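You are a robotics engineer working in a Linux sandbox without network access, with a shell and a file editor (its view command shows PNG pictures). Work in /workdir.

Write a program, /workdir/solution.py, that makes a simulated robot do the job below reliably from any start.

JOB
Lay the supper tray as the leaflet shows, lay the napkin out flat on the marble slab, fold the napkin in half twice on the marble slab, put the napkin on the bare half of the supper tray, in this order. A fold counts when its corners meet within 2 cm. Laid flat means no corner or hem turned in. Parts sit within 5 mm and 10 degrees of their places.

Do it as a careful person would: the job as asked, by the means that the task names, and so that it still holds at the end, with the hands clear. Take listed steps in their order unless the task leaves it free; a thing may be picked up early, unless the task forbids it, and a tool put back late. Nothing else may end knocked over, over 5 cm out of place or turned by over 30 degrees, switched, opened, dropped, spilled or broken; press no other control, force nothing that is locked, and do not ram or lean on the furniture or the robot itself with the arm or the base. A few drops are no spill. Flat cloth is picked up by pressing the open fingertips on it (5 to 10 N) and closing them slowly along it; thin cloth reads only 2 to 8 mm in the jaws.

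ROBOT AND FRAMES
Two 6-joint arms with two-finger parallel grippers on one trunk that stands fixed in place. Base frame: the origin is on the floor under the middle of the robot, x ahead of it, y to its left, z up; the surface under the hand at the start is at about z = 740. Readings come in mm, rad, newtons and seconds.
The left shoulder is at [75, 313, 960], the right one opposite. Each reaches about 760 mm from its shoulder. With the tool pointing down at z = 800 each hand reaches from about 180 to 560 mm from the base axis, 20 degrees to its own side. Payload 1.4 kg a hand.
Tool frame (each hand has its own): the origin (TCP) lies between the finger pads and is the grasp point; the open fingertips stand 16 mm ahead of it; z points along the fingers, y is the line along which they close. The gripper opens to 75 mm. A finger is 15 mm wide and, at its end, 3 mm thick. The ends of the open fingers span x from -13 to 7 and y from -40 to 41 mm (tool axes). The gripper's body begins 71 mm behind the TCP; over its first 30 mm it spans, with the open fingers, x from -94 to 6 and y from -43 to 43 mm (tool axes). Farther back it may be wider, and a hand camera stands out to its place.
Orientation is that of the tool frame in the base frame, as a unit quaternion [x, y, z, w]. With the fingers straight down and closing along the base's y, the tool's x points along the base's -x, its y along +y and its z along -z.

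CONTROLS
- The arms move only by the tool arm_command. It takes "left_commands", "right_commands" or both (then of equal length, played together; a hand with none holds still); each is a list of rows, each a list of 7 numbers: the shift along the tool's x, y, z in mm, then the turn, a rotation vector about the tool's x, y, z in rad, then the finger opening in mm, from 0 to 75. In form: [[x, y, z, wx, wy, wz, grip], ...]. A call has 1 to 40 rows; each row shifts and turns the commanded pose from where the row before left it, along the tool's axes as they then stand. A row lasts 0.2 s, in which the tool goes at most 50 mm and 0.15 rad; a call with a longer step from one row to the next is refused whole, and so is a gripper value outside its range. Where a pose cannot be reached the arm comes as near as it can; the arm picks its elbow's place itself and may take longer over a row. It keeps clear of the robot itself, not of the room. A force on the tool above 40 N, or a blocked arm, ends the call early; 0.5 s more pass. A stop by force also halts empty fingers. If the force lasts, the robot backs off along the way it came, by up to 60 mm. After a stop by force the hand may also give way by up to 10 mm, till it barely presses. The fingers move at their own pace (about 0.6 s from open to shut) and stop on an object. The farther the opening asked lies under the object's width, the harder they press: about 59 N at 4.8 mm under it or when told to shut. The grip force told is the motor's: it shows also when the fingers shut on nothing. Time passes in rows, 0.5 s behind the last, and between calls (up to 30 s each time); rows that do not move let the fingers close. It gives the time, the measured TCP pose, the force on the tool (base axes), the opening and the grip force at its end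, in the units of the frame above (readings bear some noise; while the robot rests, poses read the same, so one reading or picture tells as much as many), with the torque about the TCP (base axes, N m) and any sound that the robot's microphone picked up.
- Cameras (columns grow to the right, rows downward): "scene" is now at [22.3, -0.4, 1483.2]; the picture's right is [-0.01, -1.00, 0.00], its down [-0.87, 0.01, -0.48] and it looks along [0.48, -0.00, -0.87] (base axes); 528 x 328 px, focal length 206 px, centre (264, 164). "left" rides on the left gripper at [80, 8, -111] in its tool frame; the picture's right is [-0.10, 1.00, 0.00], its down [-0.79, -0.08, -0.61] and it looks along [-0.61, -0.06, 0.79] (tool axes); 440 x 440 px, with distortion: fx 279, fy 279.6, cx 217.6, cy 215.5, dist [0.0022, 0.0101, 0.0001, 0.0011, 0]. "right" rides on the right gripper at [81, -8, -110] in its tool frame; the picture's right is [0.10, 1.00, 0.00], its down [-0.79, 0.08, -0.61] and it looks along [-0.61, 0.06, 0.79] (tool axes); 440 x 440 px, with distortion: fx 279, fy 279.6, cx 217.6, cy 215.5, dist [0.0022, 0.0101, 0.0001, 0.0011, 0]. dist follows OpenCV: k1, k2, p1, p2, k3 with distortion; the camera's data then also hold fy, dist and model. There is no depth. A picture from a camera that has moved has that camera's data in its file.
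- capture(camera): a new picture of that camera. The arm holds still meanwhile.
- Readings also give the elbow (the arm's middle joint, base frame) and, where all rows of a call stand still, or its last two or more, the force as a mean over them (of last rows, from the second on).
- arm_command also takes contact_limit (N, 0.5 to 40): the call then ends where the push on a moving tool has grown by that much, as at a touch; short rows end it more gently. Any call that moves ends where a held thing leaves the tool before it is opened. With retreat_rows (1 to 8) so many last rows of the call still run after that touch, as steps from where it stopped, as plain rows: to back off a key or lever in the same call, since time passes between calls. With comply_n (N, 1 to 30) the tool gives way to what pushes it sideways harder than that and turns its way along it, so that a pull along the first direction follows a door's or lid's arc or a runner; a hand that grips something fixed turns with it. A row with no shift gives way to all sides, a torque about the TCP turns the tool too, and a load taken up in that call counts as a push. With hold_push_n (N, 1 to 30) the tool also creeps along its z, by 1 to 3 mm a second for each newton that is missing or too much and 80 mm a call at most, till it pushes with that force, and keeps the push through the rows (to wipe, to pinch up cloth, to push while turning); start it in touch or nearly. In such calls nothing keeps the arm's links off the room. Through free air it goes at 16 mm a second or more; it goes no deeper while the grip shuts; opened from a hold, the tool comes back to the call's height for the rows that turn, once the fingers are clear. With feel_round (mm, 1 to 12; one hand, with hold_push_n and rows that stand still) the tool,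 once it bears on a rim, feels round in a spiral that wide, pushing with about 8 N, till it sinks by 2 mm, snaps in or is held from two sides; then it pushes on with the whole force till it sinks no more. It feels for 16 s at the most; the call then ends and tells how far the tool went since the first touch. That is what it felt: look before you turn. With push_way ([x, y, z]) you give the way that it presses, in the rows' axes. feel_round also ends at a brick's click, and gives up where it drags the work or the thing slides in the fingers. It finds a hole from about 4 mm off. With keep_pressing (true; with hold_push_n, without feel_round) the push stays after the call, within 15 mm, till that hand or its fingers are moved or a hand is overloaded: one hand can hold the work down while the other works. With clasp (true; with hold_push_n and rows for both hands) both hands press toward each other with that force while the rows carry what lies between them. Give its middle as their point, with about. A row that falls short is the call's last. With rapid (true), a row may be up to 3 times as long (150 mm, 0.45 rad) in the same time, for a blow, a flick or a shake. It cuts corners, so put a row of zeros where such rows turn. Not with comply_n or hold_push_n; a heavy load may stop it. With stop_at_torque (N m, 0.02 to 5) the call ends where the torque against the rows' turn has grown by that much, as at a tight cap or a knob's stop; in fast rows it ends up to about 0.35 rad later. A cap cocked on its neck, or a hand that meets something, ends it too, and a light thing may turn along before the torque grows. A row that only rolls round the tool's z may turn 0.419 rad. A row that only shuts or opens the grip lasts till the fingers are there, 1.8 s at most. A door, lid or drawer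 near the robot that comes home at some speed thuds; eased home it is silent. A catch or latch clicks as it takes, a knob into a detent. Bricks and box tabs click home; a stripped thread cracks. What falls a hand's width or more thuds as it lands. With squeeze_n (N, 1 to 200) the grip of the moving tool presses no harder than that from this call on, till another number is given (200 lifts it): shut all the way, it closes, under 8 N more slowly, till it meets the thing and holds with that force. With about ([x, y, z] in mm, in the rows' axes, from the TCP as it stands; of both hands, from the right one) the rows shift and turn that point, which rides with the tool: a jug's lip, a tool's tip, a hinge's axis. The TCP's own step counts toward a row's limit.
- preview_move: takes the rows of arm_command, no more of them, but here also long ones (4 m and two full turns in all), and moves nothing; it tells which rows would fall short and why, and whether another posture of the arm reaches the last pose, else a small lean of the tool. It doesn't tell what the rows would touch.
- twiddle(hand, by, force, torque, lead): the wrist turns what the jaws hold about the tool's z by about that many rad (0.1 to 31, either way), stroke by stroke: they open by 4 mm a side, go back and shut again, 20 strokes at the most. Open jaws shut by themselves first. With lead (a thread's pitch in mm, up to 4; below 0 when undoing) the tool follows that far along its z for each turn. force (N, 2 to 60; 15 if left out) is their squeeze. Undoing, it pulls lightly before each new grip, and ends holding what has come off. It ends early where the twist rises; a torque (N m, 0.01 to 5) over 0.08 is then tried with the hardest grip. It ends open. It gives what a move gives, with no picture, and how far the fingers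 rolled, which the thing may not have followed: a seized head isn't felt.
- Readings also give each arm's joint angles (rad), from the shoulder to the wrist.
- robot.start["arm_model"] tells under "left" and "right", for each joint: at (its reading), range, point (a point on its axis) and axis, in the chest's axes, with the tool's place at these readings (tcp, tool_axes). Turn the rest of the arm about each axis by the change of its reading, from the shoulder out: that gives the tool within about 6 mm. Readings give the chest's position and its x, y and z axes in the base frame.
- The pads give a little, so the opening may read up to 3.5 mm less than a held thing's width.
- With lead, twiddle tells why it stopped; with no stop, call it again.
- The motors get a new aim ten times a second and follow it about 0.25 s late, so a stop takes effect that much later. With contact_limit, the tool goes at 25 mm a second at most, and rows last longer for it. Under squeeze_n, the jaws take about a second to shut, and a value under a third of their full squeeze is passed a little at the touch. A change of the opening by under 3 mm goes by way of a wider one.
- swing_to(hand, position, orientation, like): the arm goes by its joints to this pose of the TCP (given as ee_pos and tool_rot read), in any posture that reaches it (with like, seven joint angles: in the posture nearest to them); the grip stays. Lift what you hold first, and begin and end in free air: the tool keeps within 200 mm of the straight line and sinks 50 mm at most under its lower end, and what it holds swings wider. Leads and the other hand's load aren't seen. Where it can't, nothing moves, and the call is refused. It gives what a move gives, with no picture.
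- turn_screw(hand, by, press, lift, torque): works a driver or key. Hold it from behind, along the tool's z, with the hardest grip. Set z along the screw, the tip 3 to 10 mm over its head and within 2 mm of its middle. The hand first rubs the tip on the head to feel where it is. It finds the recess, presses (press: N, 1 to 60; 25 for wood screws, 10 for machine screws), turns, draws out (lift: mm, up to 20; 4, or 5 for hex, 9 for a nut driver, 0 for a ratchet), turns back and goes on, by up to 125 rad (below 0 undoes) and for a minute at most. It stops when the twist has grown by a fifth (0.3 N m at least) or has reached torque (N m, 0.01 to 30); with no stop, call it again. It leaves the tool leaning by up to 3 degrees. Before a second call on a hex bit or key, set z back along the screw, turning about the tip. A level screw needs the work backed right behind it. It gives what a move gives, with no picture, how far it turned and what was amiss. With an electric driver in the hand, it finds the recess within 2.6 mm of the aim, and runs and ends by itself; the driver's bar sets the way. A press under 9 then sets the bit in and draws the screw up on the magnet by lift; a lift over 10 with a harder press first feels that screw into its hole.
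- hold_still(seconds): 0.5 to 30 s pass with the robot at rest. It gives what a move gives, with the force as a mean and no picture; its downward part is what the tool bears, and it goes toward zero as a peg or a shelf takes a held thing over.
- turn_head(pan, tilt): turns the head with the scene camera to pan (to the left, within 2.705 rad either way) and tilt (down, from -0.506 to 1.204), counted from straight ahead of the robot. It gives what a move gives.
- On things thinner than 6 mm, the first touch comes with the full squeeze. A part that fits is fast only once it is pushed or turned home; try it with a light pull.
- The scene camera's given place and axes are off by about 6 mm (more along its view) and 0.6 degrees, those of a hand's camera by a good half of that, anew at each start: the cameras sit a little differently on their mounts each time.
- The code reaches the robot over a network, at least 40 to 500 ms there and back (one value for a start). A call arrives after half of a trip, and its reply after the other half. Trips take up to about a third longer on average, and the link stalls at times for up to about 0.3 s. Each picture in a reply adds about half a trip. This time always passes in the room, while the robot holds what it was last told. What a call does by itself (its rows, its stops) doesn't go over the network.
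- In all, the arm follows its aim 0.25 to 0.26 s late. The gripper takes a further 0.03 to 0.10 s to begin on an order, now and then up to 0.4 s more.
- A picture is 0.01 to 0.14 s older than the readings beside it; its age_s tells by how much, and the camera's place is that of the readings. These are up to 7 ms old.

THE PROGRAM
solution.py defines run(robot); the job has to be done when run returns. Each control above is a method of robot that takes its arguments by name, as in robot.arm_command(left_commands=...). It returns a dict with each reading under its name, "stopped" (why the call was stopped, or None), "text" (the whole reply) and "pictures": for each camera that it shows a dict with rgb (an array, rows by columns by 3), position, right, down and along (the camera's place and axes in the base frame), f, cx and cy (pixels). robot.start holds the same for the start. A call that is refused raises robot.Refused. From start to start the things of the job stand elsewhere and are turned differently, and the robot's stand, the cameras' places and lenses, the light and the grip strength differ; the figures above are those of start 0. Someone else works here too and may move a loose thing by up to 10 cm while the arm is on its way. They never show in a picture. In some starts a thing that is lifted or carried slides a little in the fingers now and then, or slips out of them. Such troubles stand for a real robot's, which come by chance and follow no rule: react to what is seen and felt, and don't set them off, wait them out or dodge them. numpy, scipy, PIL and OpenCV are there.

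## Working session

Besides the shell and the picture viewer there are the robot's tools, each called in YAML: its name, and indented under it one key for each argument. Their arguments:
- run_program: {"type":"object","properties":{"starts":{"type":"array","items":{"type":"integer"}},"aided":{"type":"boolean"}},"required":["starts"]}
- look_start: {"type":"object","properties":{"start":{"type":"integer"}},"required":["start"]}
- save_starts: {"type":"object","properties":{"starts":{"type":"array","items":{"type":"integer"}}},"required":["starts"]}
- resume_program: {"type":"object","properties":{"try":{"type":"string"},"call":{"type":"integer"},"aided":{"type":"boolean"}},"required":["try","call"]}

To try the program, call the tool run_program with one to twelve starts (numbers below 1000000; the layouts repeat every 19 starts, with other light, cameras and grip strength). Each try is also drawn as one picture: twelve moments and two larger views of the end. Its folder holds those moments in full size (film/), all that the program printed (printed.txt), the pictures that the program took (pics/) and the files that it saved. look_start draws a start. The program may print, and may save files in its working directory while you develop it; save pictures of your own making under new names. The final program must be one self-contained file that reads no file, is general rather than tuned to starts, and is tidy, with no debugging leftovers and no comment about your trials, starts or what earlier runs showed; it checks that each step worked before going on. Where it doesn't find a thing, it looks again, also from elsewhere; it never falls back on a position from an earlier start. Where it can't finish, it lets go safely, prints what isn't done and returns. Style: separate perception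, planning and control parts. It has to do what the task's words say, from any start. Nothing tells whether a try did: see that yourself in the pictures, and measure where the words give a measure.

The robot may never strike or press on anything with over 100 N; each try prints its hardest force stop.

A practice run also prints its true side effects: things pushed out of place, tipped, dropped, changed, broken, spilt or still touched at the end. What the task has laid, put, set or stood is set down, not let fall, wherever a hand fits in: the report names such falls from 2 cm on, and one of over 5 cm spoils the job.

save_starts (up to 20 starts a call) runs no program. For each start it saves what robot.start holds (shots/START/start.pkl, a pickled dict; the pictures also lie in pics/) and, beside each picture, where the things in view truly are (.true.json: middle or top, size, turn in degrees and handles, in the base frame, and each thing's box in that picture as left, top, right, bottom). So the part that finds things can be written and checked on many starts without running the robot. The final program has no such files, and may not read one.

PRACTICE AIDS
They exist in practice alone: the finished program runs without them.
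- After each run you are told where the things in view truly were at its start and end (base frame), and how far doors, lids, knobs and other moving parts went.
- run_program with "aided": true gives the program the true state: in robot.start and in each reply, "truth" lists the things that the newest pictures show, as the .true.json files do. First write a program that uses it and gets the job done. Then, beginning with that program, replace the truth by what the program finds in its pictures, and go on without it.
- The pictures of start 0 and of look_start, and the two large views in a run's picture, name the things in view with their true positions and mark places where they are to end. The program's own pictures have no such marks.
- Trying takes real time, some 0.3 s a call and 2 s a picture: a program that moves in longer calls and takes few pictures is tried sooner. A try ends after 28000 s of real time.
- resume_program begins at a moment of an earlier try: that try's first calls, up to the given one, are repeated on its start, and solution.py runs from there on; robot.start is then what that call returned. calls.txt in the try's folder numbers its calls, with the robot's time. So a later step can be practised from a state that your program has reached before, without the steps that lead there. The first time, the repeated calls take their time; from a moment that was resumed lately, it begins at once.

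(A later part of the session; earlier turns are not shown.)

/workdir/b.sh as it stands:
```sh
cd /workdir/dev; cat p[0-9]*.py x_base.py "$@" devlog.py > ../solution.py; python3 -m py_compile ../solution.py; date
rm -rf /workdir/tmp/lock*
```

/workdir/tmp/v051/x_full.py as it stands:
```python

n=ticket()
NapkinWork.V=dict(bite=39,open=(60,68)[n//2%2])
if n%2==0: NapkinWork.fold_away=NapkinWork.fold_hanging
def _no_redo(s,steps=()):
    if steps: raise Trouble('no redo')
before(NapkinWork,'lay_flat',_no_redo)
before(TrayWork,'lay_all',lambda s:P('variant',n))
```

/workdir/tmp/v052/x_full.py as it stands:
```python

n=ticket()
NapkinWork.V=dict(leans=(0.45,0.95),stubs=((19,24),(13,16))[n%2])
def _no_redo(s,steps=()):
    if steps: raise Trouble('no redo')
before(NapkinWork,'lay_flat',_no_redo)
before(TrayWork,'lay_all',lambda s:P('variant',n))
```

```bash
cd /workdir && cat dev/p9_cloth.py
```

```text
# ======================================================================================
# The job: the napkin
# ======================================================================================

TAUT = 9.0      # each hand is told to go this much farther than a held hem lets it

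# A corner on which another is to be laid: its place, its side, the other's margins, and the lead with which that
# one should be seen to land, for it gives a little when it is let go.
Corner = namedtuple("Corner", "place side margins lead")


class HeldEdge:
    """An edge of the napkin in the fingers, on its way to its goals on the opposite edge.

    A path has rows of a way forward, a height and a share of the lean; ARC is the one that ends above the goals.
    For each hand, LEANS tells how far its fingers point back along the cloth at the end and STUBS how much cloth
    they hold. The edge lands at HEIGHT and ASIDE to the left; no more than MOST_LIFTED of the cloth may hang."""

    def __init__(self, hands, arms, napkin, sources, goals):
        self.hands, self.arms, self.napkin, self.goals = hands, arms, napkin, goals
        self.ahead = unit((goals - sources).sum(0))
        self.across, self.sides = np.cross(UP, self.ahead), np.linspace(1, -1, len(arms))[:, None] * (len(arms) - 1)
        self.held = [about(UP, wrap(heading(self.ahead) - heading(arm.axes()[:, 1]), np.pi)) @ arm.axes() for arm in arms]
        self.start, self.half = self.measure()
        self.stubs, self.aside = np.array(self.STUBS, float), self.ASIDE + (self.start - sources.mean(0)) @ self.across
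        self.motions = []       # for each hand, how the cloth that it sees lying has turned and shifted since the pinch

    def measure(self):
        """The middle between the fingertips, on the table, and half their distance."""
        tips = at_height([arm.tips() + arm.miss() for arm in self.arms], TABLE_Z)
        return tips.mean(0), norm(tips[0] - tips[-1]) / 2

    def go(self, ends, forward, path, pull=2.0, step=10, leans=None):
        """Follows a path that is counted from the ends; two hands pull the hem taut."""
        leftward = np.cross(UP, forward)
        hands = list(zip(ends + self.sides * (self.half + pull) * leftward, self.MOST_LIFTED - self.stubs, leans or self.LEANS, self.held))
        self.hands.carry(self.arms, [[(end + d * forward + min(z, top) * UP, about(leftward, share * lean) @ axes)
                                      for end, top, lean, axes in hands] for d, z, share in path], step)

    def lift(self, path, drag):
        """Lifts the edge, which drags the cloth back by about that much, and gives the pictures taken there."""
        self.go(self.start, self.ahead, path, TAUT, leans=(1, 1))
        self.half = self.measure()[1]
        views = [arm.look() for arm in self.arms]
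        self.motions = [self.napkin.motion(views, self.ahead, np.eye(3), -drag * self.ahead, min(7 + drag / 2, 40))] * len(views)
        P('dragged', round(drag), np.round(self.motions[0][0] @ self.goals.mean(0) + self.motions[0][1] - self.goals.mean(0)))  #D
        return self.follow(views)

    def follow(self, views=None):
        views = views or [arm.look() for arm in self.arms]
        self.motions = [self.napkin.motion([view], self.ahead, *motion) for view, motion in zip(views, self.motions)]
        watched(self.napkin, self.motions, self.goals, self.arms)  #D
        return views

    def landing(self):
        """For each hand, the point on the middle line beside which it has to end; and the way forward there."""
        ends = np.array([spin @ goal + shift for goal, (spin, shift) in zip(self.goals, self.motions)])
        leftward = unit(ends[0] - ends[-1] + self.motions[0][0] @ self.across)
        forward = np.cross(leftward, UP)
        return ends.mean(0) + self.aside * leftward - np.outer(self.stubs, forward), forward

    def land(self, arc=()):
        if arc:
            self.go(*self.landing(), arc)
            self.follow()
        self.go(*self.landing(), [(-10, self.HEIGHT + 10, 1), (-3, self.HEIGHT, 1), (0, self.HEIGHT, 1)], step=5)
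        for arm in self.arms:
            arm.settle(1.5, 3)

    def misses(self, views, corners):
        """By how much each held corner is seen to land too far forward and inward; 0 where that can't be seen."""
        return np.nan_to_num([self.napkin.overshoot(view, spin @ place + shift, spin @ self.ahead, side, margins) - lead
                              for view, (spin, shift), (place, side, margins, lead) in zip(views, self.motions, corners)])

    def let_go(self):
        """Gives where the held points lie, and the way they came."""
        ends, forward = self.landing()
        self.hands.let_slip(self.arms, forward)
        return ends + np.outer(self.stubs, forward) + self.sides * self.half * np.cross(UP, forward), forward


class HeldHem(HeldEdge):
    """The near hem in both hands, for the first fold."""

    ARC = (-108, 105, 0.2), (-68, 85, 0.55), (-32, 49, 0.9)
    LEANS, STUBS, HEIGHT, ASIDE, MOST_LIFTED = (0.45, 0), (20, 35), 18, 7.5, 131

    def swing_over(self, rise=False):
        """Draws the cloth straight and toward the robot, and takes the hem over to the far one."""
        back = np.clip(self.start[0] - 215, 0, 70)
        rise = [(0, 23, 0), (-0.4 * back, 42, 0.13)] if rise else []
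        self.lift([*rise, (-back, 50, 0.27), (22 - back, 75, 0.27), (58 - back, 92, 0.18)], drag=back + 5)
        self.land(self.ARC)

    def fit(self, corners):
        """A corner that stays short is drawn on. Cloth can't be pushed, so one that overshoots is laid anew."""
        for limit in (9, 12, 15, 20):
            over = self.misses(self.follow(), corners)[:, 0]
            plog('miss', np.round(over), tp(self.arms))  #D
            limit = limit - 99 * forced()  #D
            if over.max() > limit:
                self.stubs += np.clip(over / 2, -4, 8)
                self.go(*self.landing(), self.ARC[::-1])
                self.swing_over()
                continue
            short = np.clip(-over, 0, np.maximum(self.stubs - self.STUBS + 20, 0))
            if short.max() < 3.5:
                break
            self.stubs -= short
            self.land()


class HeldSide(HeldEdge):
    """Both layers of the right edge in the left hand, for the second fold."""

    ARC = (-110, 107, 0.2), (-63, 89, 0.55), (-31, 49, 0.9)
    LEANS, STUBS, HEIGHT, ASIDE, MOST_LIFTED = (1.1,), (39,), 25, -2, np.inf

    def peek(self):
        """The left hand leans too much to see the landed layer, so the right one takes a picture if it can."""
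        hands, views = self.hands, []
        points = at_height(hands.left.tips(), TABLE_Z) + np.array(combinations([-20, 28, 76], [-145, -85, -20], [10])).T
        with suppress(Trouble):
            views = hands.look_at(hands.right, points, 250, 0, most=1, make_way=False)
        hands.park(hands.right)
        return views

    def fit(self, corner):
        """Lands the edge anew until it fits the corner; it is lifted again unless it only has to be drawn on."""
        for tolerance in (3.5, 4.5, 6):
            miss = self.misses(self.peek(), [corner]).ravel()
            plog('miss', np.round(miss), tp(self.arms))  #D
            if (np.abs(miss) < tolerance).all():
                break
            over, aside = np.clip(miss * [0.8, 0.6], -16, 16)
            self.stubs, self.aside = np.clip(self.stubs + over, 18, 58), self.aside - aside
            self.land([self.ARC[k] for k in (2, 1, 2)] if max(miss[0], abs(miss[1])) > 3.5 else ())

    def lay_back(self):
        self.go(self.start, self.ahead, [(30, 50, 0), (0, 11, 0)])
        self.hands.let_go(self.arms, -self.ahead, 10)


class NapkinWork:
    """Corners are counted anticlockwise from the near right one."""

    def __init__(self, hands, table, tray):
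        self.hands, self.slab, self.tray = hands, table.slab.middle, tray
        self.turned, self.mishaps = False, 0
        board_edge = table.board.middle[1] - np.abs(table.board.axes[1]) @ table.board.half
        left = min(self.slab[1] + 15, self.slab[1] / 2 + 112, board_edge - 160)
        self.middle = at_height([max(402, self.slab[0] - 42), max(left, self.slab[1] - 30)], TABLE_Z)

    def look(self, middle=None, half=(165, 165)):
        """Looks where the napkin should be; if it isn't all there, looks again where it is seen."""
        hands, middle = self.hands, self.middle if middle is None else middle
        for _ in range(2):
            hands.park(hands.right)
            points = middle + np.array(combinations(*np.outer(half, np.linspace(-1, 1, 7)), [0])).T
            views = hands.look_at(hands.left, points, 130 + 1.45 * max(half), 0)
            self.views = views  #D
            try:
                self.napkin = Napkin(views, middle, self.tray)
                if self.napkin.all_seen:
                    break
            except Trouble:
                middle = at_height(self.slab - [0, 110, 0], TABLE_Z)
                self.napkin = Napkin(hands.look_over(middle - [220, 380, 0], middle + [220, 380, 0]), middle, self.tray, 420)
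            P('AGAIN', self.napkin.middle - middle)  #D
            middle = at_height(self.napkin.middle, middle[2])
        return self.napkin

    def plan_hems(self, takes, laters, bite=28.0, dip=0.5):
        """Pinches for the left hand or for both. A take is a corner, its neighbour, and the distance from the corner.

        The inner finger comes down a bite from the hem; after a mishap the pinch is varied."""
        bite, dip, further = np.array([bite, dip, 0]) + [(0, 0, 0), (0, 0, 4), (4, -1, 8), (-3, 1.5, 0)][self.mishaps % 4]
        hems = [self.napkin.hem_point(corner, toward, distance + further) for corner, toward, distance in takes]
        wishes = [(point + (bite / 2 - 6) * inward, inward, later) for (point, inward), later in zip(hems, laters)]
        return self.hands.plan_touches(self.hands.both[:len(takes)], wishes, pinch_track(bite + 12, bite / 2 - 1, dip))

    def lay_down(self, arm):
        hands, closing = self.hands, way(heading(arm.axes()[:, 1]))
        outward = closing * np.sign(closing @ (arm.tips() - self.napkin.middle))
        if arm.tips()[2] > TABLE_Z + 60:
            outward = unit([-1, 0.7 if arm is hands.left else -0.7, 0])
            hands.park(hands.other(arm))
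            hands.carry([arm], [[(self.middle + d * outward + z * UP, arm.axes())] for d, z in ((-60, 240), (130, 12))], 20)
        hands.let_go([arm], outward)

    def put_down(self):
        """After a mishap: a hand that still holds cloth lays it down, and both hands rise."""
        for arm in sorted(self.hands.both, key=Arm.holds):
            if arm.holds():
                with suppress(Trouble):
                    self.lay_down(arm)
            if arm.holds() or arm.tips()[2] < TABLE_Z + 65:
                arm.set_grip([15, 30, 45])
                with suppress(Trouble):
                    self.hands.shift([arm], 55 * UP, 12)

    def draw_out(self):
        """Pulls the crumpled napkin by its far left part, so that two corners lie apart and within reach."""
        hands, arms, napkin = self.hands, [self.hands.left], self.napkin
        inward = unit(napkin.middle - napkin.corners[2])
        point = napkin.corners[2] + 30 * inward
        hands.pinch(arms, hands.plan_touches(arms, [(point, inward, None)], pinch_track(50, 1, 0), 1))
        pull = self.middle + [70, 112, 0] - point
        hands.glide(arms, [0.1 * pull + 20 * UP, 0.95 * pull + 20 * UP, pull], 15)
        hands.glide(arms, [30 * UP, 80 * UP], 10, [15, 30, 45])

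    def plan_spread(self, first, second, insets):
        chord = wrap(heading(self.napkin.corners[first] - self.napkin.corners[second]) - np.pi / 2)
        takes = [(first, second, insets[0]), (second, first, insets[1])]
        inwards = np.array([heading(self.napkin.hem_point(*take)[1]) for take in takes])
        turns = -chord - wrap(inwards - chord, np.pi)
        laters = [(self.middle + [-120, y, 0], angle, 0) for y, angle in zip((110, -110), inwards + turns)]
        return self.plan_hems(takes, laters), turns, NAPKIN_SIDE - sum(insets)

    def spread(self):
        """Lifts the napkin by two corners, lets it hang with a taut hem and lays it down toward the robot."""
        hands, arms, middle = self.hands, self.hands.both, self.middle
        plan, turns, width = self.choose_spread()
        starts, held = hands.pinch(arms, plan)
        between, centre = starts[0] - starts[1], starts.mean(0)
        chord, half = wrap(heading(between) - np.pi / 2), norm(between) / 2 + 4

        def station(point, share=1.0):
            across = half * way((1 - share) * chord + np.pi / 2)
            return [(point + side * across, about(UP, share * turned) @ axes) for side, turned, axes in zip((1, -1), turns, held)]

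        above, hang = at_height(centre + 70 * unit(self.napkin.middle - centre), 880), middle + [80, 0, 300]
        hands.carry(arms, [station(above, 0), station(at_height((above + middle) / 2, 980), 0.4),
                           station(middle + [20, 0, 290], 0.8), station(hang)], 25)
        while (arms[1].miss() - arms[0].miss())[1] / 2 < TAUT - 2 and half < width / 2 + TAUT:
            half = min(half + 8, width / 2 + TAUT)
            hands.carry(arms, [station(hang)], 6)
        path = [(168, 295), (166, 266), (105, 242), (22, 158), (-58, 78), (-122, 10)]
        hands.carry(arms, [station(middle + [x, 0, z]) for x, z in path], 15)
        hands.let_go(arms, way(np.pi), length=37)
        self.turned = self.napkin.area > 0.6 * NAPKIN_SIDE ** 2

    def turn_hem_out(self):
        """Both hands scoop the near hem outward, where it has fallen back over the cloth."""
        hems = [self.napkin.hem_point(*take) for take in ((3, 0, 40), (0, 3, 40))]
        depths = np.clip((NAPKIN_SIDE - self.napkin.sides()[[2, 0]]) * 0.6 + 21, 36, 64)
        self.hands.smooth(self.hands.both, [(point + depth * inward, -inward) for (point, inward), depth in zip(hems, depths)], SCOOP)

    def stroke(self, point, outward, *manner):
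        """Strokes with the nearer hand, or with the other if that one can't."""
        for arm in self.hands.nearer_first(point):
            try:
                self.hands.park(self.hands.other(arm))
                return self.hands.smooth([arm], [(point, outward)], *manner)
            except Trouble as trouble:
                P("TROUBLE stroke", trouble)  #D
                self.put_down()

    def iron_corner(self, corner, dent):
        (point, first), (_, second) = [self.napkin.hem_point(corner, (corner + side) % 4, 0) for side in (1, -1)]
        inward = unit(first + second)
        self.stroke(point + max(48, 1.6 * dent + 12) * inward, -inward)

    def iron_corners(self):
        for corner, dent in enumerate(self.napkin.dents()[0]):
            if dent > 12:
                self.iron_corner(corner, dent)

    def lay_flat(self, steps=()):
        steps, self.turned = list(steps), False
        for _ in range(14):
            napkin = self.look()
            right, far, left, near = napkin.sides() / NAPKIN_SIDE
            if self.turned and napkin.is_spread() and steps[-2:] != [self.iron_corners] * 2:
                if napkin.dents()[0].max() < (20 if steps[-1] == self.iron_corners else 12):
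                    return
                steps.append(self.iron_corners)
            elif 0 < self.mishaps < 3 and steps[-1] == self.draw_out and napkin.area < 0.37 * NAPKIN_SIDE ** 2:
                steps.append(self.draw_out)
            elif self.mishaps and norm(napkin.middle - self.middle) > 70 / self.mishaps and steps[-1] != self.centre:
                steps.append(self.centre)
            elif not steps or napkin.area < 0.6 * NAPKIN_SIDE ** 2 and steps[-3:] == [self.spread] * 3:
                steps.append(self.draw_out)
            elif min(far, near) > 0.92 and 0.73 < min(right, left) < 0.93 and steps[-2:] != [self.turn_hem_out] * 2:
                steps.append(self.turn_hem_out)
            else:
                steps.append(self.spread)
            P("STEP", steps[-1].__name__)  #D
            self.attempt(steps[-1])
        raise Trouble("the napkin doesn't lie flat")

    def slide(self, shift):
        """Presses both fingertips on the napkin's leading side and draws it along."""
        napkin, ahead = self.napkin, unit(shift)
        point = napkin.middle + 0.55 * min(((napkin.hull - napkin.middle) @ ahead).max(), 160) * ahead
        P('SLIDE', shift)  #D
        self.hands.smooth([self.hands.left], [(point, ahead)], np.array([[0, 0, 0, 50], [norm(shift), 0, 0, 50]]))

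    def centre(self):
        self.slide(self.middle - self.napkin.middle)

    def attempt(self, step):
        try:
            step()
            self.mishaps = 0
        except Trouble as trouble:
            P("TROUBLE", trouble, [a.stopped for a in self.hands.both])  #D
            self.mishaps += 1
            self.put_down()
        return not self.mishaps

    def choose_spread(self):
        napkin = self.napkin
        crumpled = napkin.area < 0.6 * NAPKIN_SIDE ** 2
        for first, second in [(3, 0), (1, 0), (0, 1)] if crumpled else [(1, 0), (0, 1), (3, 0)]:
            try:
                return self.plan_spread(first, second, (32, 12) if crumpled else (12, 12))
            except Trouble:
                continue
        raise Trouble("no two corners are within reach")

    def take_edge(self, kind, takes, bite, dip):
        """Pinches an edge that is to be laid on the opposite one."""
        hands, arms = self.hands, self.hands.both[:len(takes)]
        sources, goals = np.swapaxes([self.napkin.counterparts(*take) for take in takes], 0, 1)
        laters = [(0.15 * source + 0.85 * goal + 20 * UP, heading(goal - source), 2 * (len(arms) == 1))
                  for source, goal in zip(sources, goals)]
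        hands.pinch(arms, self.plan_hems(takes, laters, bite, dip))
        if max(arm.opening for arm in arms) > 5.5:
            raise Trouble("the cloth is wedged between the fingertips")
        return kind(hands, arms, self.napkin, sources, goals)

    def make_room(self, near, half):
        """Slides the napkin away from the robot and from the tray's rim, if the fingers don't get at its edges."""
        lacking = at_height([near, self.tray.pose[0][1] + 155, 0] - self.napkin.frame().min(0), 0)
        if lacking.max() > 18:
            shift = np.maximum(lacking, 0)
            self.slide(shift)
            self.look(self.napkin.middle + shift, half)

    def fold_away(self):
        """The first fold: both hands take the near hem to the far one."""
        hands, self.flat = self.hands, self.napkin.weave
        self.make_room(258, (165, 165))
        hem, weave = self.take_edge(HeldHem, [(3, 0, 17), (0, 3, 15)], bite=29, dip=0.5), self.napkin.weave
        hem.swing_over(rise=True)
        hem.fit([Corner(weave.place(weave.corners[2]), 1, weave.margins(3), (2, 0)),
                 Corner(weave.place(weave.corners[1]), -1, weave.margins(0), (8, 0))])
        ends, forward = hem.let_go()
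        self.attempt(lambda: hands.smooth(hands.both, [(end - 60 * forward + UP, forward) for end in ends]))
        self.look(ends.mean(0) - 70 * forward, (95, 165))
        P('STAGE fold1')  #D

    def hang_out(self):
        """Lifts the halved napkin by its fold, so that a turned hem drops out, and lays it down again."""
        hands, arms = self.hands, self.hands.both
        hems = [self.napkin.hem_point(*take) for take in ((3, 0, 18), (0, 3, 18))]
        plan = hands.plan_touches(arms, [(point + 5 * inward, inward, None) for point, inward in hems], pinch_track(42, 17, 1.5))
        starts, held = hands.pinch(arms, plan, 9)
        ahead = unit(hems[0][1] + hems[1][1])
        ends = starts + np.outer([TAUT, -TAUT], np.cross(UP, ahead))
        path = (0, 25), (25, 84), (84, 150), (160, 150), (158, 128), (97, 104), (50, 60), (0, 12)
        hands.carry(arms, [[(end + d * ahead + z * UP, axes) for end, axes in zip(ends, held)] for d, z in path], 12)
        hands.let_go(arms, -ahead, 12, 34)
        self.look(self.napkin.middle, (95, 165))
        P('STAGE fold1')  #D

    def fold_leftward(self):
        """The second fold: the left hand takes both layers of the right edge to the left one."""
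        self.make_room(0, (95, 165))
        napkin = self.napkin
        right, _, left, _ = napkin.sides()
        edge = self.take_edge(HeldSide, [(0, 1, min(right, left + 8) - 61)], bite=39, dip=2)
        if self.hands.left.opening < 1.85 and self.mishaps < 2:
            raise Trouble("the fingers hold one layer only")
        if napkin.still_lies(*edge.lift([(0, 25, 0), (30, 62, 0), (80, 85, 0)], drag=9), 0):
            edge.lay_back()
            raise Trouble("a layer of the napkin stayed behind")
        edge.land(edge.ARC)
        edge.fit(Corner(napkin.frame()[2], -1, self.flat.margins(1)[::-1], (-1, -6)))
        (end,), forward = edge.let_go()
        self.look(end - 70 * forward, (95, 95))
        P('STAGE fold2')  #D
        self.iron_open_corner()

    def iron_open_corner(self):
        napkin = self.napkin
        point, inward = napkin.hem_point(2, 3, 25)
        outward = unit(0.6 * np.cross(UP, inward) - inward)
        for distance in (115, 55) if napkin.evenness(2, 65, 85) < 0.27 else (60,):
            self.stroke(point - distance * outward + 2 * UP, outward)
        self.look(napkin.middle + 15 * outward, (95, 95))
        P('STAGE ironed')  #D

    def even_up(self):
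        """Works the top layer outward where it stays short of the lower ones."""
        before = 45
        for _ in range(3):
            gap, point, inward = max((self.napkin.shortfall(toward, self.flat) for toward in (1, 3)), key=lambda found: found[0])
            if not 14 < gap < before:
                break
            before = gap - 1
            plog('even', round(gap), np.round(inward[:2]))  #D
            self.stroke(point + (gap + 11 - min(gap, 18) / 2) * inward + UP, -inward, shuffle_track(min(gap, 18)), 9)
            self.look(self.napkin.middle, (95, 95))
            P('STAGE even')  #D

    def move_to_tray(self):
        """Takes the folded napkin by its closed corner and draws it over the tray's rim."""
        hands, arms, frame, bare = self.hands, [self.hands.left], self.napkin.frame(), self.tray.point([-58, 5, 0])
        inward, ahead = unit(frame[2] - frame[0]), way(-0.75 * np.pi)
        wish = frame[0] + 13 * inward, inward, (bare, heading(-ahead), 0)
        (start,), (held,) = hands.pinch(arms, hands.plan_touches(arms, [wish], pinch_track(48, 24, 2), 10))
        held = about(UP, wrap(heading(-ahead) - heading(inward))) @ held
        goal = at_height(bare + 73 * ahead, TABLE_Z)
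        bend = goal - 70 * ahead + 46 * UP
        for point in [start + [0, -20, 40], bend + [0, 120, 0], bend, goal + 20 * UP]:
            if point[1] < start[1] or point[2] < TABLE_Z + 30:
                hands.carry(arms, [[(point, held)]], 12)
                plog('carried', tp(arms))  #D
        hands.let_go(arms, ahead, 19, 30)

    def fold_twice(self):
        """Tells whether the folds look even."""
        steps = []
        for _ in range(12):
            napkin = self.napkin
            if napkin.misshape(2) < 20 and napkin.is_even(2):
                self.even_up()
                return True
            if napkin.is_spread():
                steps.append(self.fold_away)
            elif napkin.misshape(1) < 45:
                uneven = steps[-1:] == [self.fold_away] and not napkin.is_even(1, 2)
                steps.append(self.hang_out if uneven else self.fold_leftward)
            elif napkin.area > 0.4 * NAPKIN_SIDE ** 2:
                self.lay_flat([self.fold_away])
                continue
            elif steps.count(self.iron_open_corner) < 2:
                steps.append(self.iron_open_corner)
            else:
                return False
            if not self.attempt(steps[-1]):
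                self.look(napkin.middle)
        raise Trouble("the napkin can't be folded")

    def put_on(self, tray):
        self.tray, bare = tray, tray.point([-64, 0, TRAY_FLOOR])
        self.look(self.napkin.middle, (95, 95))
        for _ in range(4):
            moved = self.attempt(self.move_to_tray)
            napkin = self.look(bare if moved else self.napkin.middle, (95, 95))
            P('STAGE tray', napkin.middle - bare, napkin.sides())  #D
            if np.abs(napkin.middle - bare)[:2].max() < 38:
                return
        raise Trouble("the napkin isn't on the tray's bare half")
```

```bash
cd /workdir && cat dev/x_full.py dev/x_cloth.py dev/devlog.py dev/x_base.py; sh b.sh x_full.py x_cloth.py; timeout 200 python3 dev/fake.py 8 3 2>&1 | tail -5; tail -30 tmp/out.txt | cut -c1-200
```

```text
def _cap(s,*a):
    if DEV.calls()>CAP and not hasattr(s,'flat'): raise Trouble('cap')
before(NapkinWork,'look',_cap)
CAP=9999
def _start(s,*a):
    global CAP
    CAP=min(CAP,DEV.calls()+200)
before(NapkinWork,'lay_flat',_start)
def _safe(f): return lambda *a:f(*a) if truth() else ''
ie,se,ts,watched=map(_safe,(ie,se,ts,watched))
def plog(*t,old=plog): (old if truth() else P)(*t)

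_F=[ticket()%3==0]
def forced():
    f,_F[0]=_F[0],False
    if f: P('FORCED')
    return f

def run(robot):
    H,W=setup(robot);W.lay_flat();W.fold_twice();W.put_on(W.tray);quiet(H)


# ---- development wrapper
import pickle as _pk, time as _tm, traceback as _tb
class _Logged:
    def __init__(s, robot):
        s._r = robot; s.log = []; s.Refused = robot.Refused
        s.start = robot.start; s._add('start', {}, robot.start); s.truth = robot.start.get('truth')
    def _add(s, name, kw, r):
        d = dict(r); d.pop('text', None) if not r.get('stopped') and 'out of reach' not in r.get('text','') else None
        d['pictures'] = {c: dict(p, rgb=cv2.imencode('.png', np.ascontiguousarray(p['rgb']))[1]) for c, p in r.get('pictures', {}).items()}
        s.log.append((name, kw, d))
        if r.get('truth'): s.truth = r['truth']
    def note(s, name, **kw):
        s.log.append(('note:' + name, kw, {}))
    def calls(s):
        return sum(1 for l in s.log if not l[0].startswith('note') and l[0] != 'start')
    def __getattr__(s, name):
        def call(**kw):
            r = getattr(s._r, name)(**kw); s._add(name, kw, r); return r
        return call
_run = run
def run(robot):
    np.set_printoptions(precision=1, suppress=True, linewidth=170)
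    w = _Logged(robot); t = _tm.time(); globals()['DEV'] = w
    try: _run(w)
    except Exception as e: print('CRASH', repr(e)[:100]); print(_tb.format_exc(), file=open('out.txt', 'a'))
    finally:
        _pk.dump(w.log, open('log.pkl', 'wb')); print('real time', round(_tm.time() - t), 'cpu', round(_tm.process_time()), 'MB', __import__('resource').getrusage(0).ru_maxrss // 1000)

def P(*a):
    print(DEV.calls(),*a,file=open('out.txt','a'))
def begin(robot,resume=None):
    truth()
    if robot.start['time_s']<1:
        H=Hands(robot);H.table,H.views=survey(H);return H
    import pickle
    now=robot.start;Lg=pickle.load(open(f'/workdir/runs/{resume}/log.pkl','rb'));robot.start=Lg[0][2];H=Hands(robot)
    for p in robot.start['pictures'].values(): p['rgb']=cv2.imdecode(p['rgb'],1)
    for a in H.both:
        a.read(now);a.aim=a.q;a.grip=a.opening if a.opening>4 else 0.
        a.model.errors=[kw for n,kw,r in Lg if n=='note:models'][-1][a.side]['errors']
    for l in Lg[:40]: TR.update({t['name']:t for t in l[2].get('truth') or [] if t['name'] not in TR})
    return H
TR={}
def truth():
    TR.update({t['name']:t for t in DEV.truth or []});return TR
def ticket():
    import os
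    for n in range(99):
        try: os.mkdir(f'/workdir/tmp/lock{n}');return n
        except FileExistsError: pass
def nap(): return truth().get('napkin',dict(own_corners=[[0,0,740]]*4,lies_open=0,top_z=0))
def cors(): return np.array(nap()['own_corners'])
def plog(*t): P(*t,cors().ravel().astype(int)-[0,0,740]*4,nap()['lies_open'],nap()['top_z'])
def after(cls,name,f):
    old=getattr(cls,name)
    def new(s,*a,**k):
        r=old(s,*a,**k);f(s,r,*a);return r
    new.__name__=name;setattr(cls,name,new)
def quiet(H):
    try:
        for a,b in((H.left,20),(H.right,0)): H.travel(a,H.polar(a,b,430,1250,0,120))
    except Exception as e: P('quiet',e)
def yaw_of(x): return int(np.degrees(wrap(heading(x.axes()[:,1])-np.pi/2)))
def tp(arms): return np.array([a.tips()+a.miss()-[0,0,740] for a in arms]).ravel().round().astype(int)
def before(cls,name,f):
    old=getattr(cls,name)
    def new(s,*a,**k):
        f(s,*a);return old(s,*a,**k)
    new.__name__=name;setattr(cls,name,new)
after(Hands,'pinch',lambda s,r,arms,*a:plog('pinch',[(float(x.opening),yaw_of(x),int(np.degrees(np.arcsin(-x.pose()[1][2,0])))) for x in arms],tp(arms)))
def looked(s,r,*a):
    DEV.note('napkin',count=len(s.views),slab=a[0] if a and a[0] is not None else s.middle);plog('LOOK',round(r.area/288**2,2),r.sides().astype(int),r.weave.count,np.round(r.dents()).ravel().astype(int) if r.weave.is_whole() else '');r.true=cors()
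after(NapkinWork,'look',looked)
before(Hands,'let_go',lambda s,arms,*a:plog('landed',tp(arms),[yaw_of(a) for a in arms],np.round([a.miss() for a in arms]).ravel()))
before(Hands,'glide',lambda s,arms,o,*a:plog('swept',tp(arms)) if np.ravel(o[0])[2]==25 else 0)
after(Hands,'smooth',lambda s,r,*a:plog('smoothed'))
def watched(N,motions,goals,arms):
    o=[]
    for g,(R,t) in zip(goals,motions):
        k=norm(N.true-g).argmin();o+=list((R@N.true[k]+t-cors()[k])[:2])
    plog('watch',np.round(o).astype(int),tp(arms))
NM=dict(cup='pudding cup',bottle='cream bottle',shaker='cinnamon shaker',spoon='pudding spoon')
def tc(item):
    t=truth()[NM[item.name]];return np.array(t['centre'])+(0 if item.stands else 28.5*way(np.radians(t['yaw'])))
def ie(item,pose): return f"err {pose[0]-tc(item)} tilt {np.degrees(np.arccos(pose[1][2,2])):.0f}/{truth()[NM[item.name]]['tilt']}"
def ts(item):
    t=truth()['supper tray'];return (tc(item)-t['centre'])@about(UP,np.radians(t['yaw']+90))+[0,0,12]-item.seat
def se(item,target): return f"seen {item.pose[0]-target[0]} true {ts(item)}"

def side(H,c):
    try:
        q=plan_close_view(H.left.model,H.left.aim,c,[],[],H.room(H.left,75));H.travel(H.left,q[0],75);H.left.look()
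    except Exception as e: P('side',e)
def setup(robot,resume=None):
    H=begin(robot,resume)
    if not hasattr(H,'table'):
        T=truth();t=np.array(T['supper tray']['centre']);tb=H.table=Table.__new__(Table);B=Box
        tb.tray=B(t,[170,115,11]);tb.slab=B(t+[15,330,-12],[200,200,0]);tb.board=B(at_height(T['serving board']['centre'],745),[135,80,5],about(UP,np.radians(T['serving board']['yaw']+90)));tb.leaflet=B(t+[350,330,120],[148,210,1],about([0,1,0],-1.1));tb.wall=B(t+[0,1125,0],[2000,200,2000]);tb.unknown=B(t-[0,830,0],[600,500,160])
    items=make_items();tray=Tray(H.table.tray,items)
    H.solids=[i.solid(tray.seat(i)) for i in items]+tray.solids()+H.table.solids()
    return H,NapkinWork(H,H.table,tray)
after(NapkinWork,'lay_flat',lambda *a:P('STAGE flat'))
def finish(H,W):
    for it in W.items*bool(TR): P('END',it.name,ts(it),truth()[NM[it.name]]['tilt'],truth()[NM[it.name]]['yaw'])
    if TR: quiet(H)
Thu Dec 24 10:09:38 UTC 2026
8 ['13 [(2.5, -39, 0', '28 [(2.5, 88, -14), (2.5, 120, 10', '60 [(2.5, -22, 20), (2.5, -22, -9', '88 [(2.5, -89, 0), (2.5, 89, 10', '141 [(2.5, 0, 0', '178 [(2.5, -45, 0'] 

real time 36 cpu 64 MB 321
3 ['13 [(2.5, -38, 0', '28 [(2.5, 88, 0), (2.5, 98, 40', '60 [(2.5, 0, 10), (2.5, -44, -5', '88 [(2.5, 90, 0), (2.5, 89, 10', '125 [(2.5, 0, 0', '172 [(2.5, -44, 0'] 

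119 LOOK 0.49 [142 286 142 286] 72  [403 391   1 413 266   1 347 211   1 270 359   1] 1 800.0
119 STAGE fold1
125 pinch [(2.5, 0, 0)] [369 187  14] [403 391   1 413 266   1 347 211   1 270 359   1] 1 800.0
127 dragged 9 [ 0. -9.  0.]
127 watch [ 0 -9] [370 265  86] [403 391   1 413 266   1 347 211   1 270 359   1] 1 800.0
129 watch [ 0 -9] [373 364  52] [403 391   1 413 266   1 347 211   1 270 359   1] 1 800.0
136 blind 0
136 miss [0. 0.] [373 395  27] [403 391   1 413 266   1 347 211   1 270 359   1] 1 800.0
136 landed [373 395  27] [[10, -84, -17]] [403 391   1 413 266   1 347 211   1 270 359   1] 1 800.0
137 opened [403 391   1 413 266   1 347 211   1 270 359   1] 1 800.0
138 risen [403 391   1 413 266   1 347 211   1 270 359   1] 1 800.0
142 LOOK 0.24 [142 142 142 142] 36  [403 391   1 413 266   1 347 211   1 270 359   1] 1 800.0
142 STAGE fold2
148 smoothed [403 391   1 413 266   1 347 211   1 270 359   1] 1 800.0
152 LOOK 0.24 [142 142 142 142] 36  [403 391   1 413 266   1 347 211   1 270 359   1] 1 800.0
152 STAGE ironed
152 even 17 [-1. -0.] [403 391   1 413 266   1 347 211   1 270 359   1] 1 800.0
158 smoothed [403 391   1 413 266   1 347 211   1 270 359   1] 1 800.0
162 LOOK 0.24 [142 142 142 142] 36  [403 391   1 413 266   1 347 211   1 270 359   1] 1 800.0
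162 STAGE even
166 LOOK 0.24 [142 142 142 142] 36  [403 391   1 413 266   1 347 211   1 270 359   1] 1 800.0
172 pinch [(2.5, -44, 0)] [315 326  13] [403 391   1 413 266   1 347 211   1 270 359   1] 1 800.0
173 carried [315 308  41] [403 391   1 413 266   1 347 211   1 270 359   1] 1 800.0
174 carried [342 122  48] [403 391   1 413 266   1 347 211   1 270 359   1] 1 800.0
175 carried [342   2  49] [403 391   1 413 266   1 347 211   1 270 359   1] 1 800.0
176 carried [292 -47  23] [403 391   1 413 266   1 347 211   1 270 359   1] 1 800.0
176 landed [292 -47  23] [-44] [ 2. -1.  3.] [403 391   1 413 266   1 347 211   1 270 359   1] 1 800.0
182 swept [271 -69  22] [403 391   1 413 266   1 347 211   1 270 359   1] 1 800.0
187 LOOK 0.23 [141 139 140 141] 36  [403 391   1 413 266   1 347 211   1 270 359   1] 1 800.0
187 STAGE tray [-1.5 -0.5 -8. ] [141.2 139.3 140.2 141.8]
```

```bash
cd /workdir && sh b.sh x_full.py && mkdir -p tmp/v059 && cp dev/p[0-9]*.py dev/x_full.py tmp/v059/ && tail -5 solution.py | cut -c1-150 && grep -n "^def run" solution.py
```

```text
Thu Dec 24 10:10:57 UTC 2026
    w = _Logged(robot); t = _tm.time(); globals()['DEV'] = w
    try: _run(w)
    except Exception as e: print('CRASH', repr(e)[:100]); print(_tb.format_exc(), file=open('out.txt', 'a'))
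    finally:
        _pk.dump(w.log, open('log.pkl', 'wb')); print('real time', round(_tm.time() - t), 'cpu', round(_tm.process_time()), 'MB', __import__('resource
2576:def run(robot):
2719:def run(robot):
```

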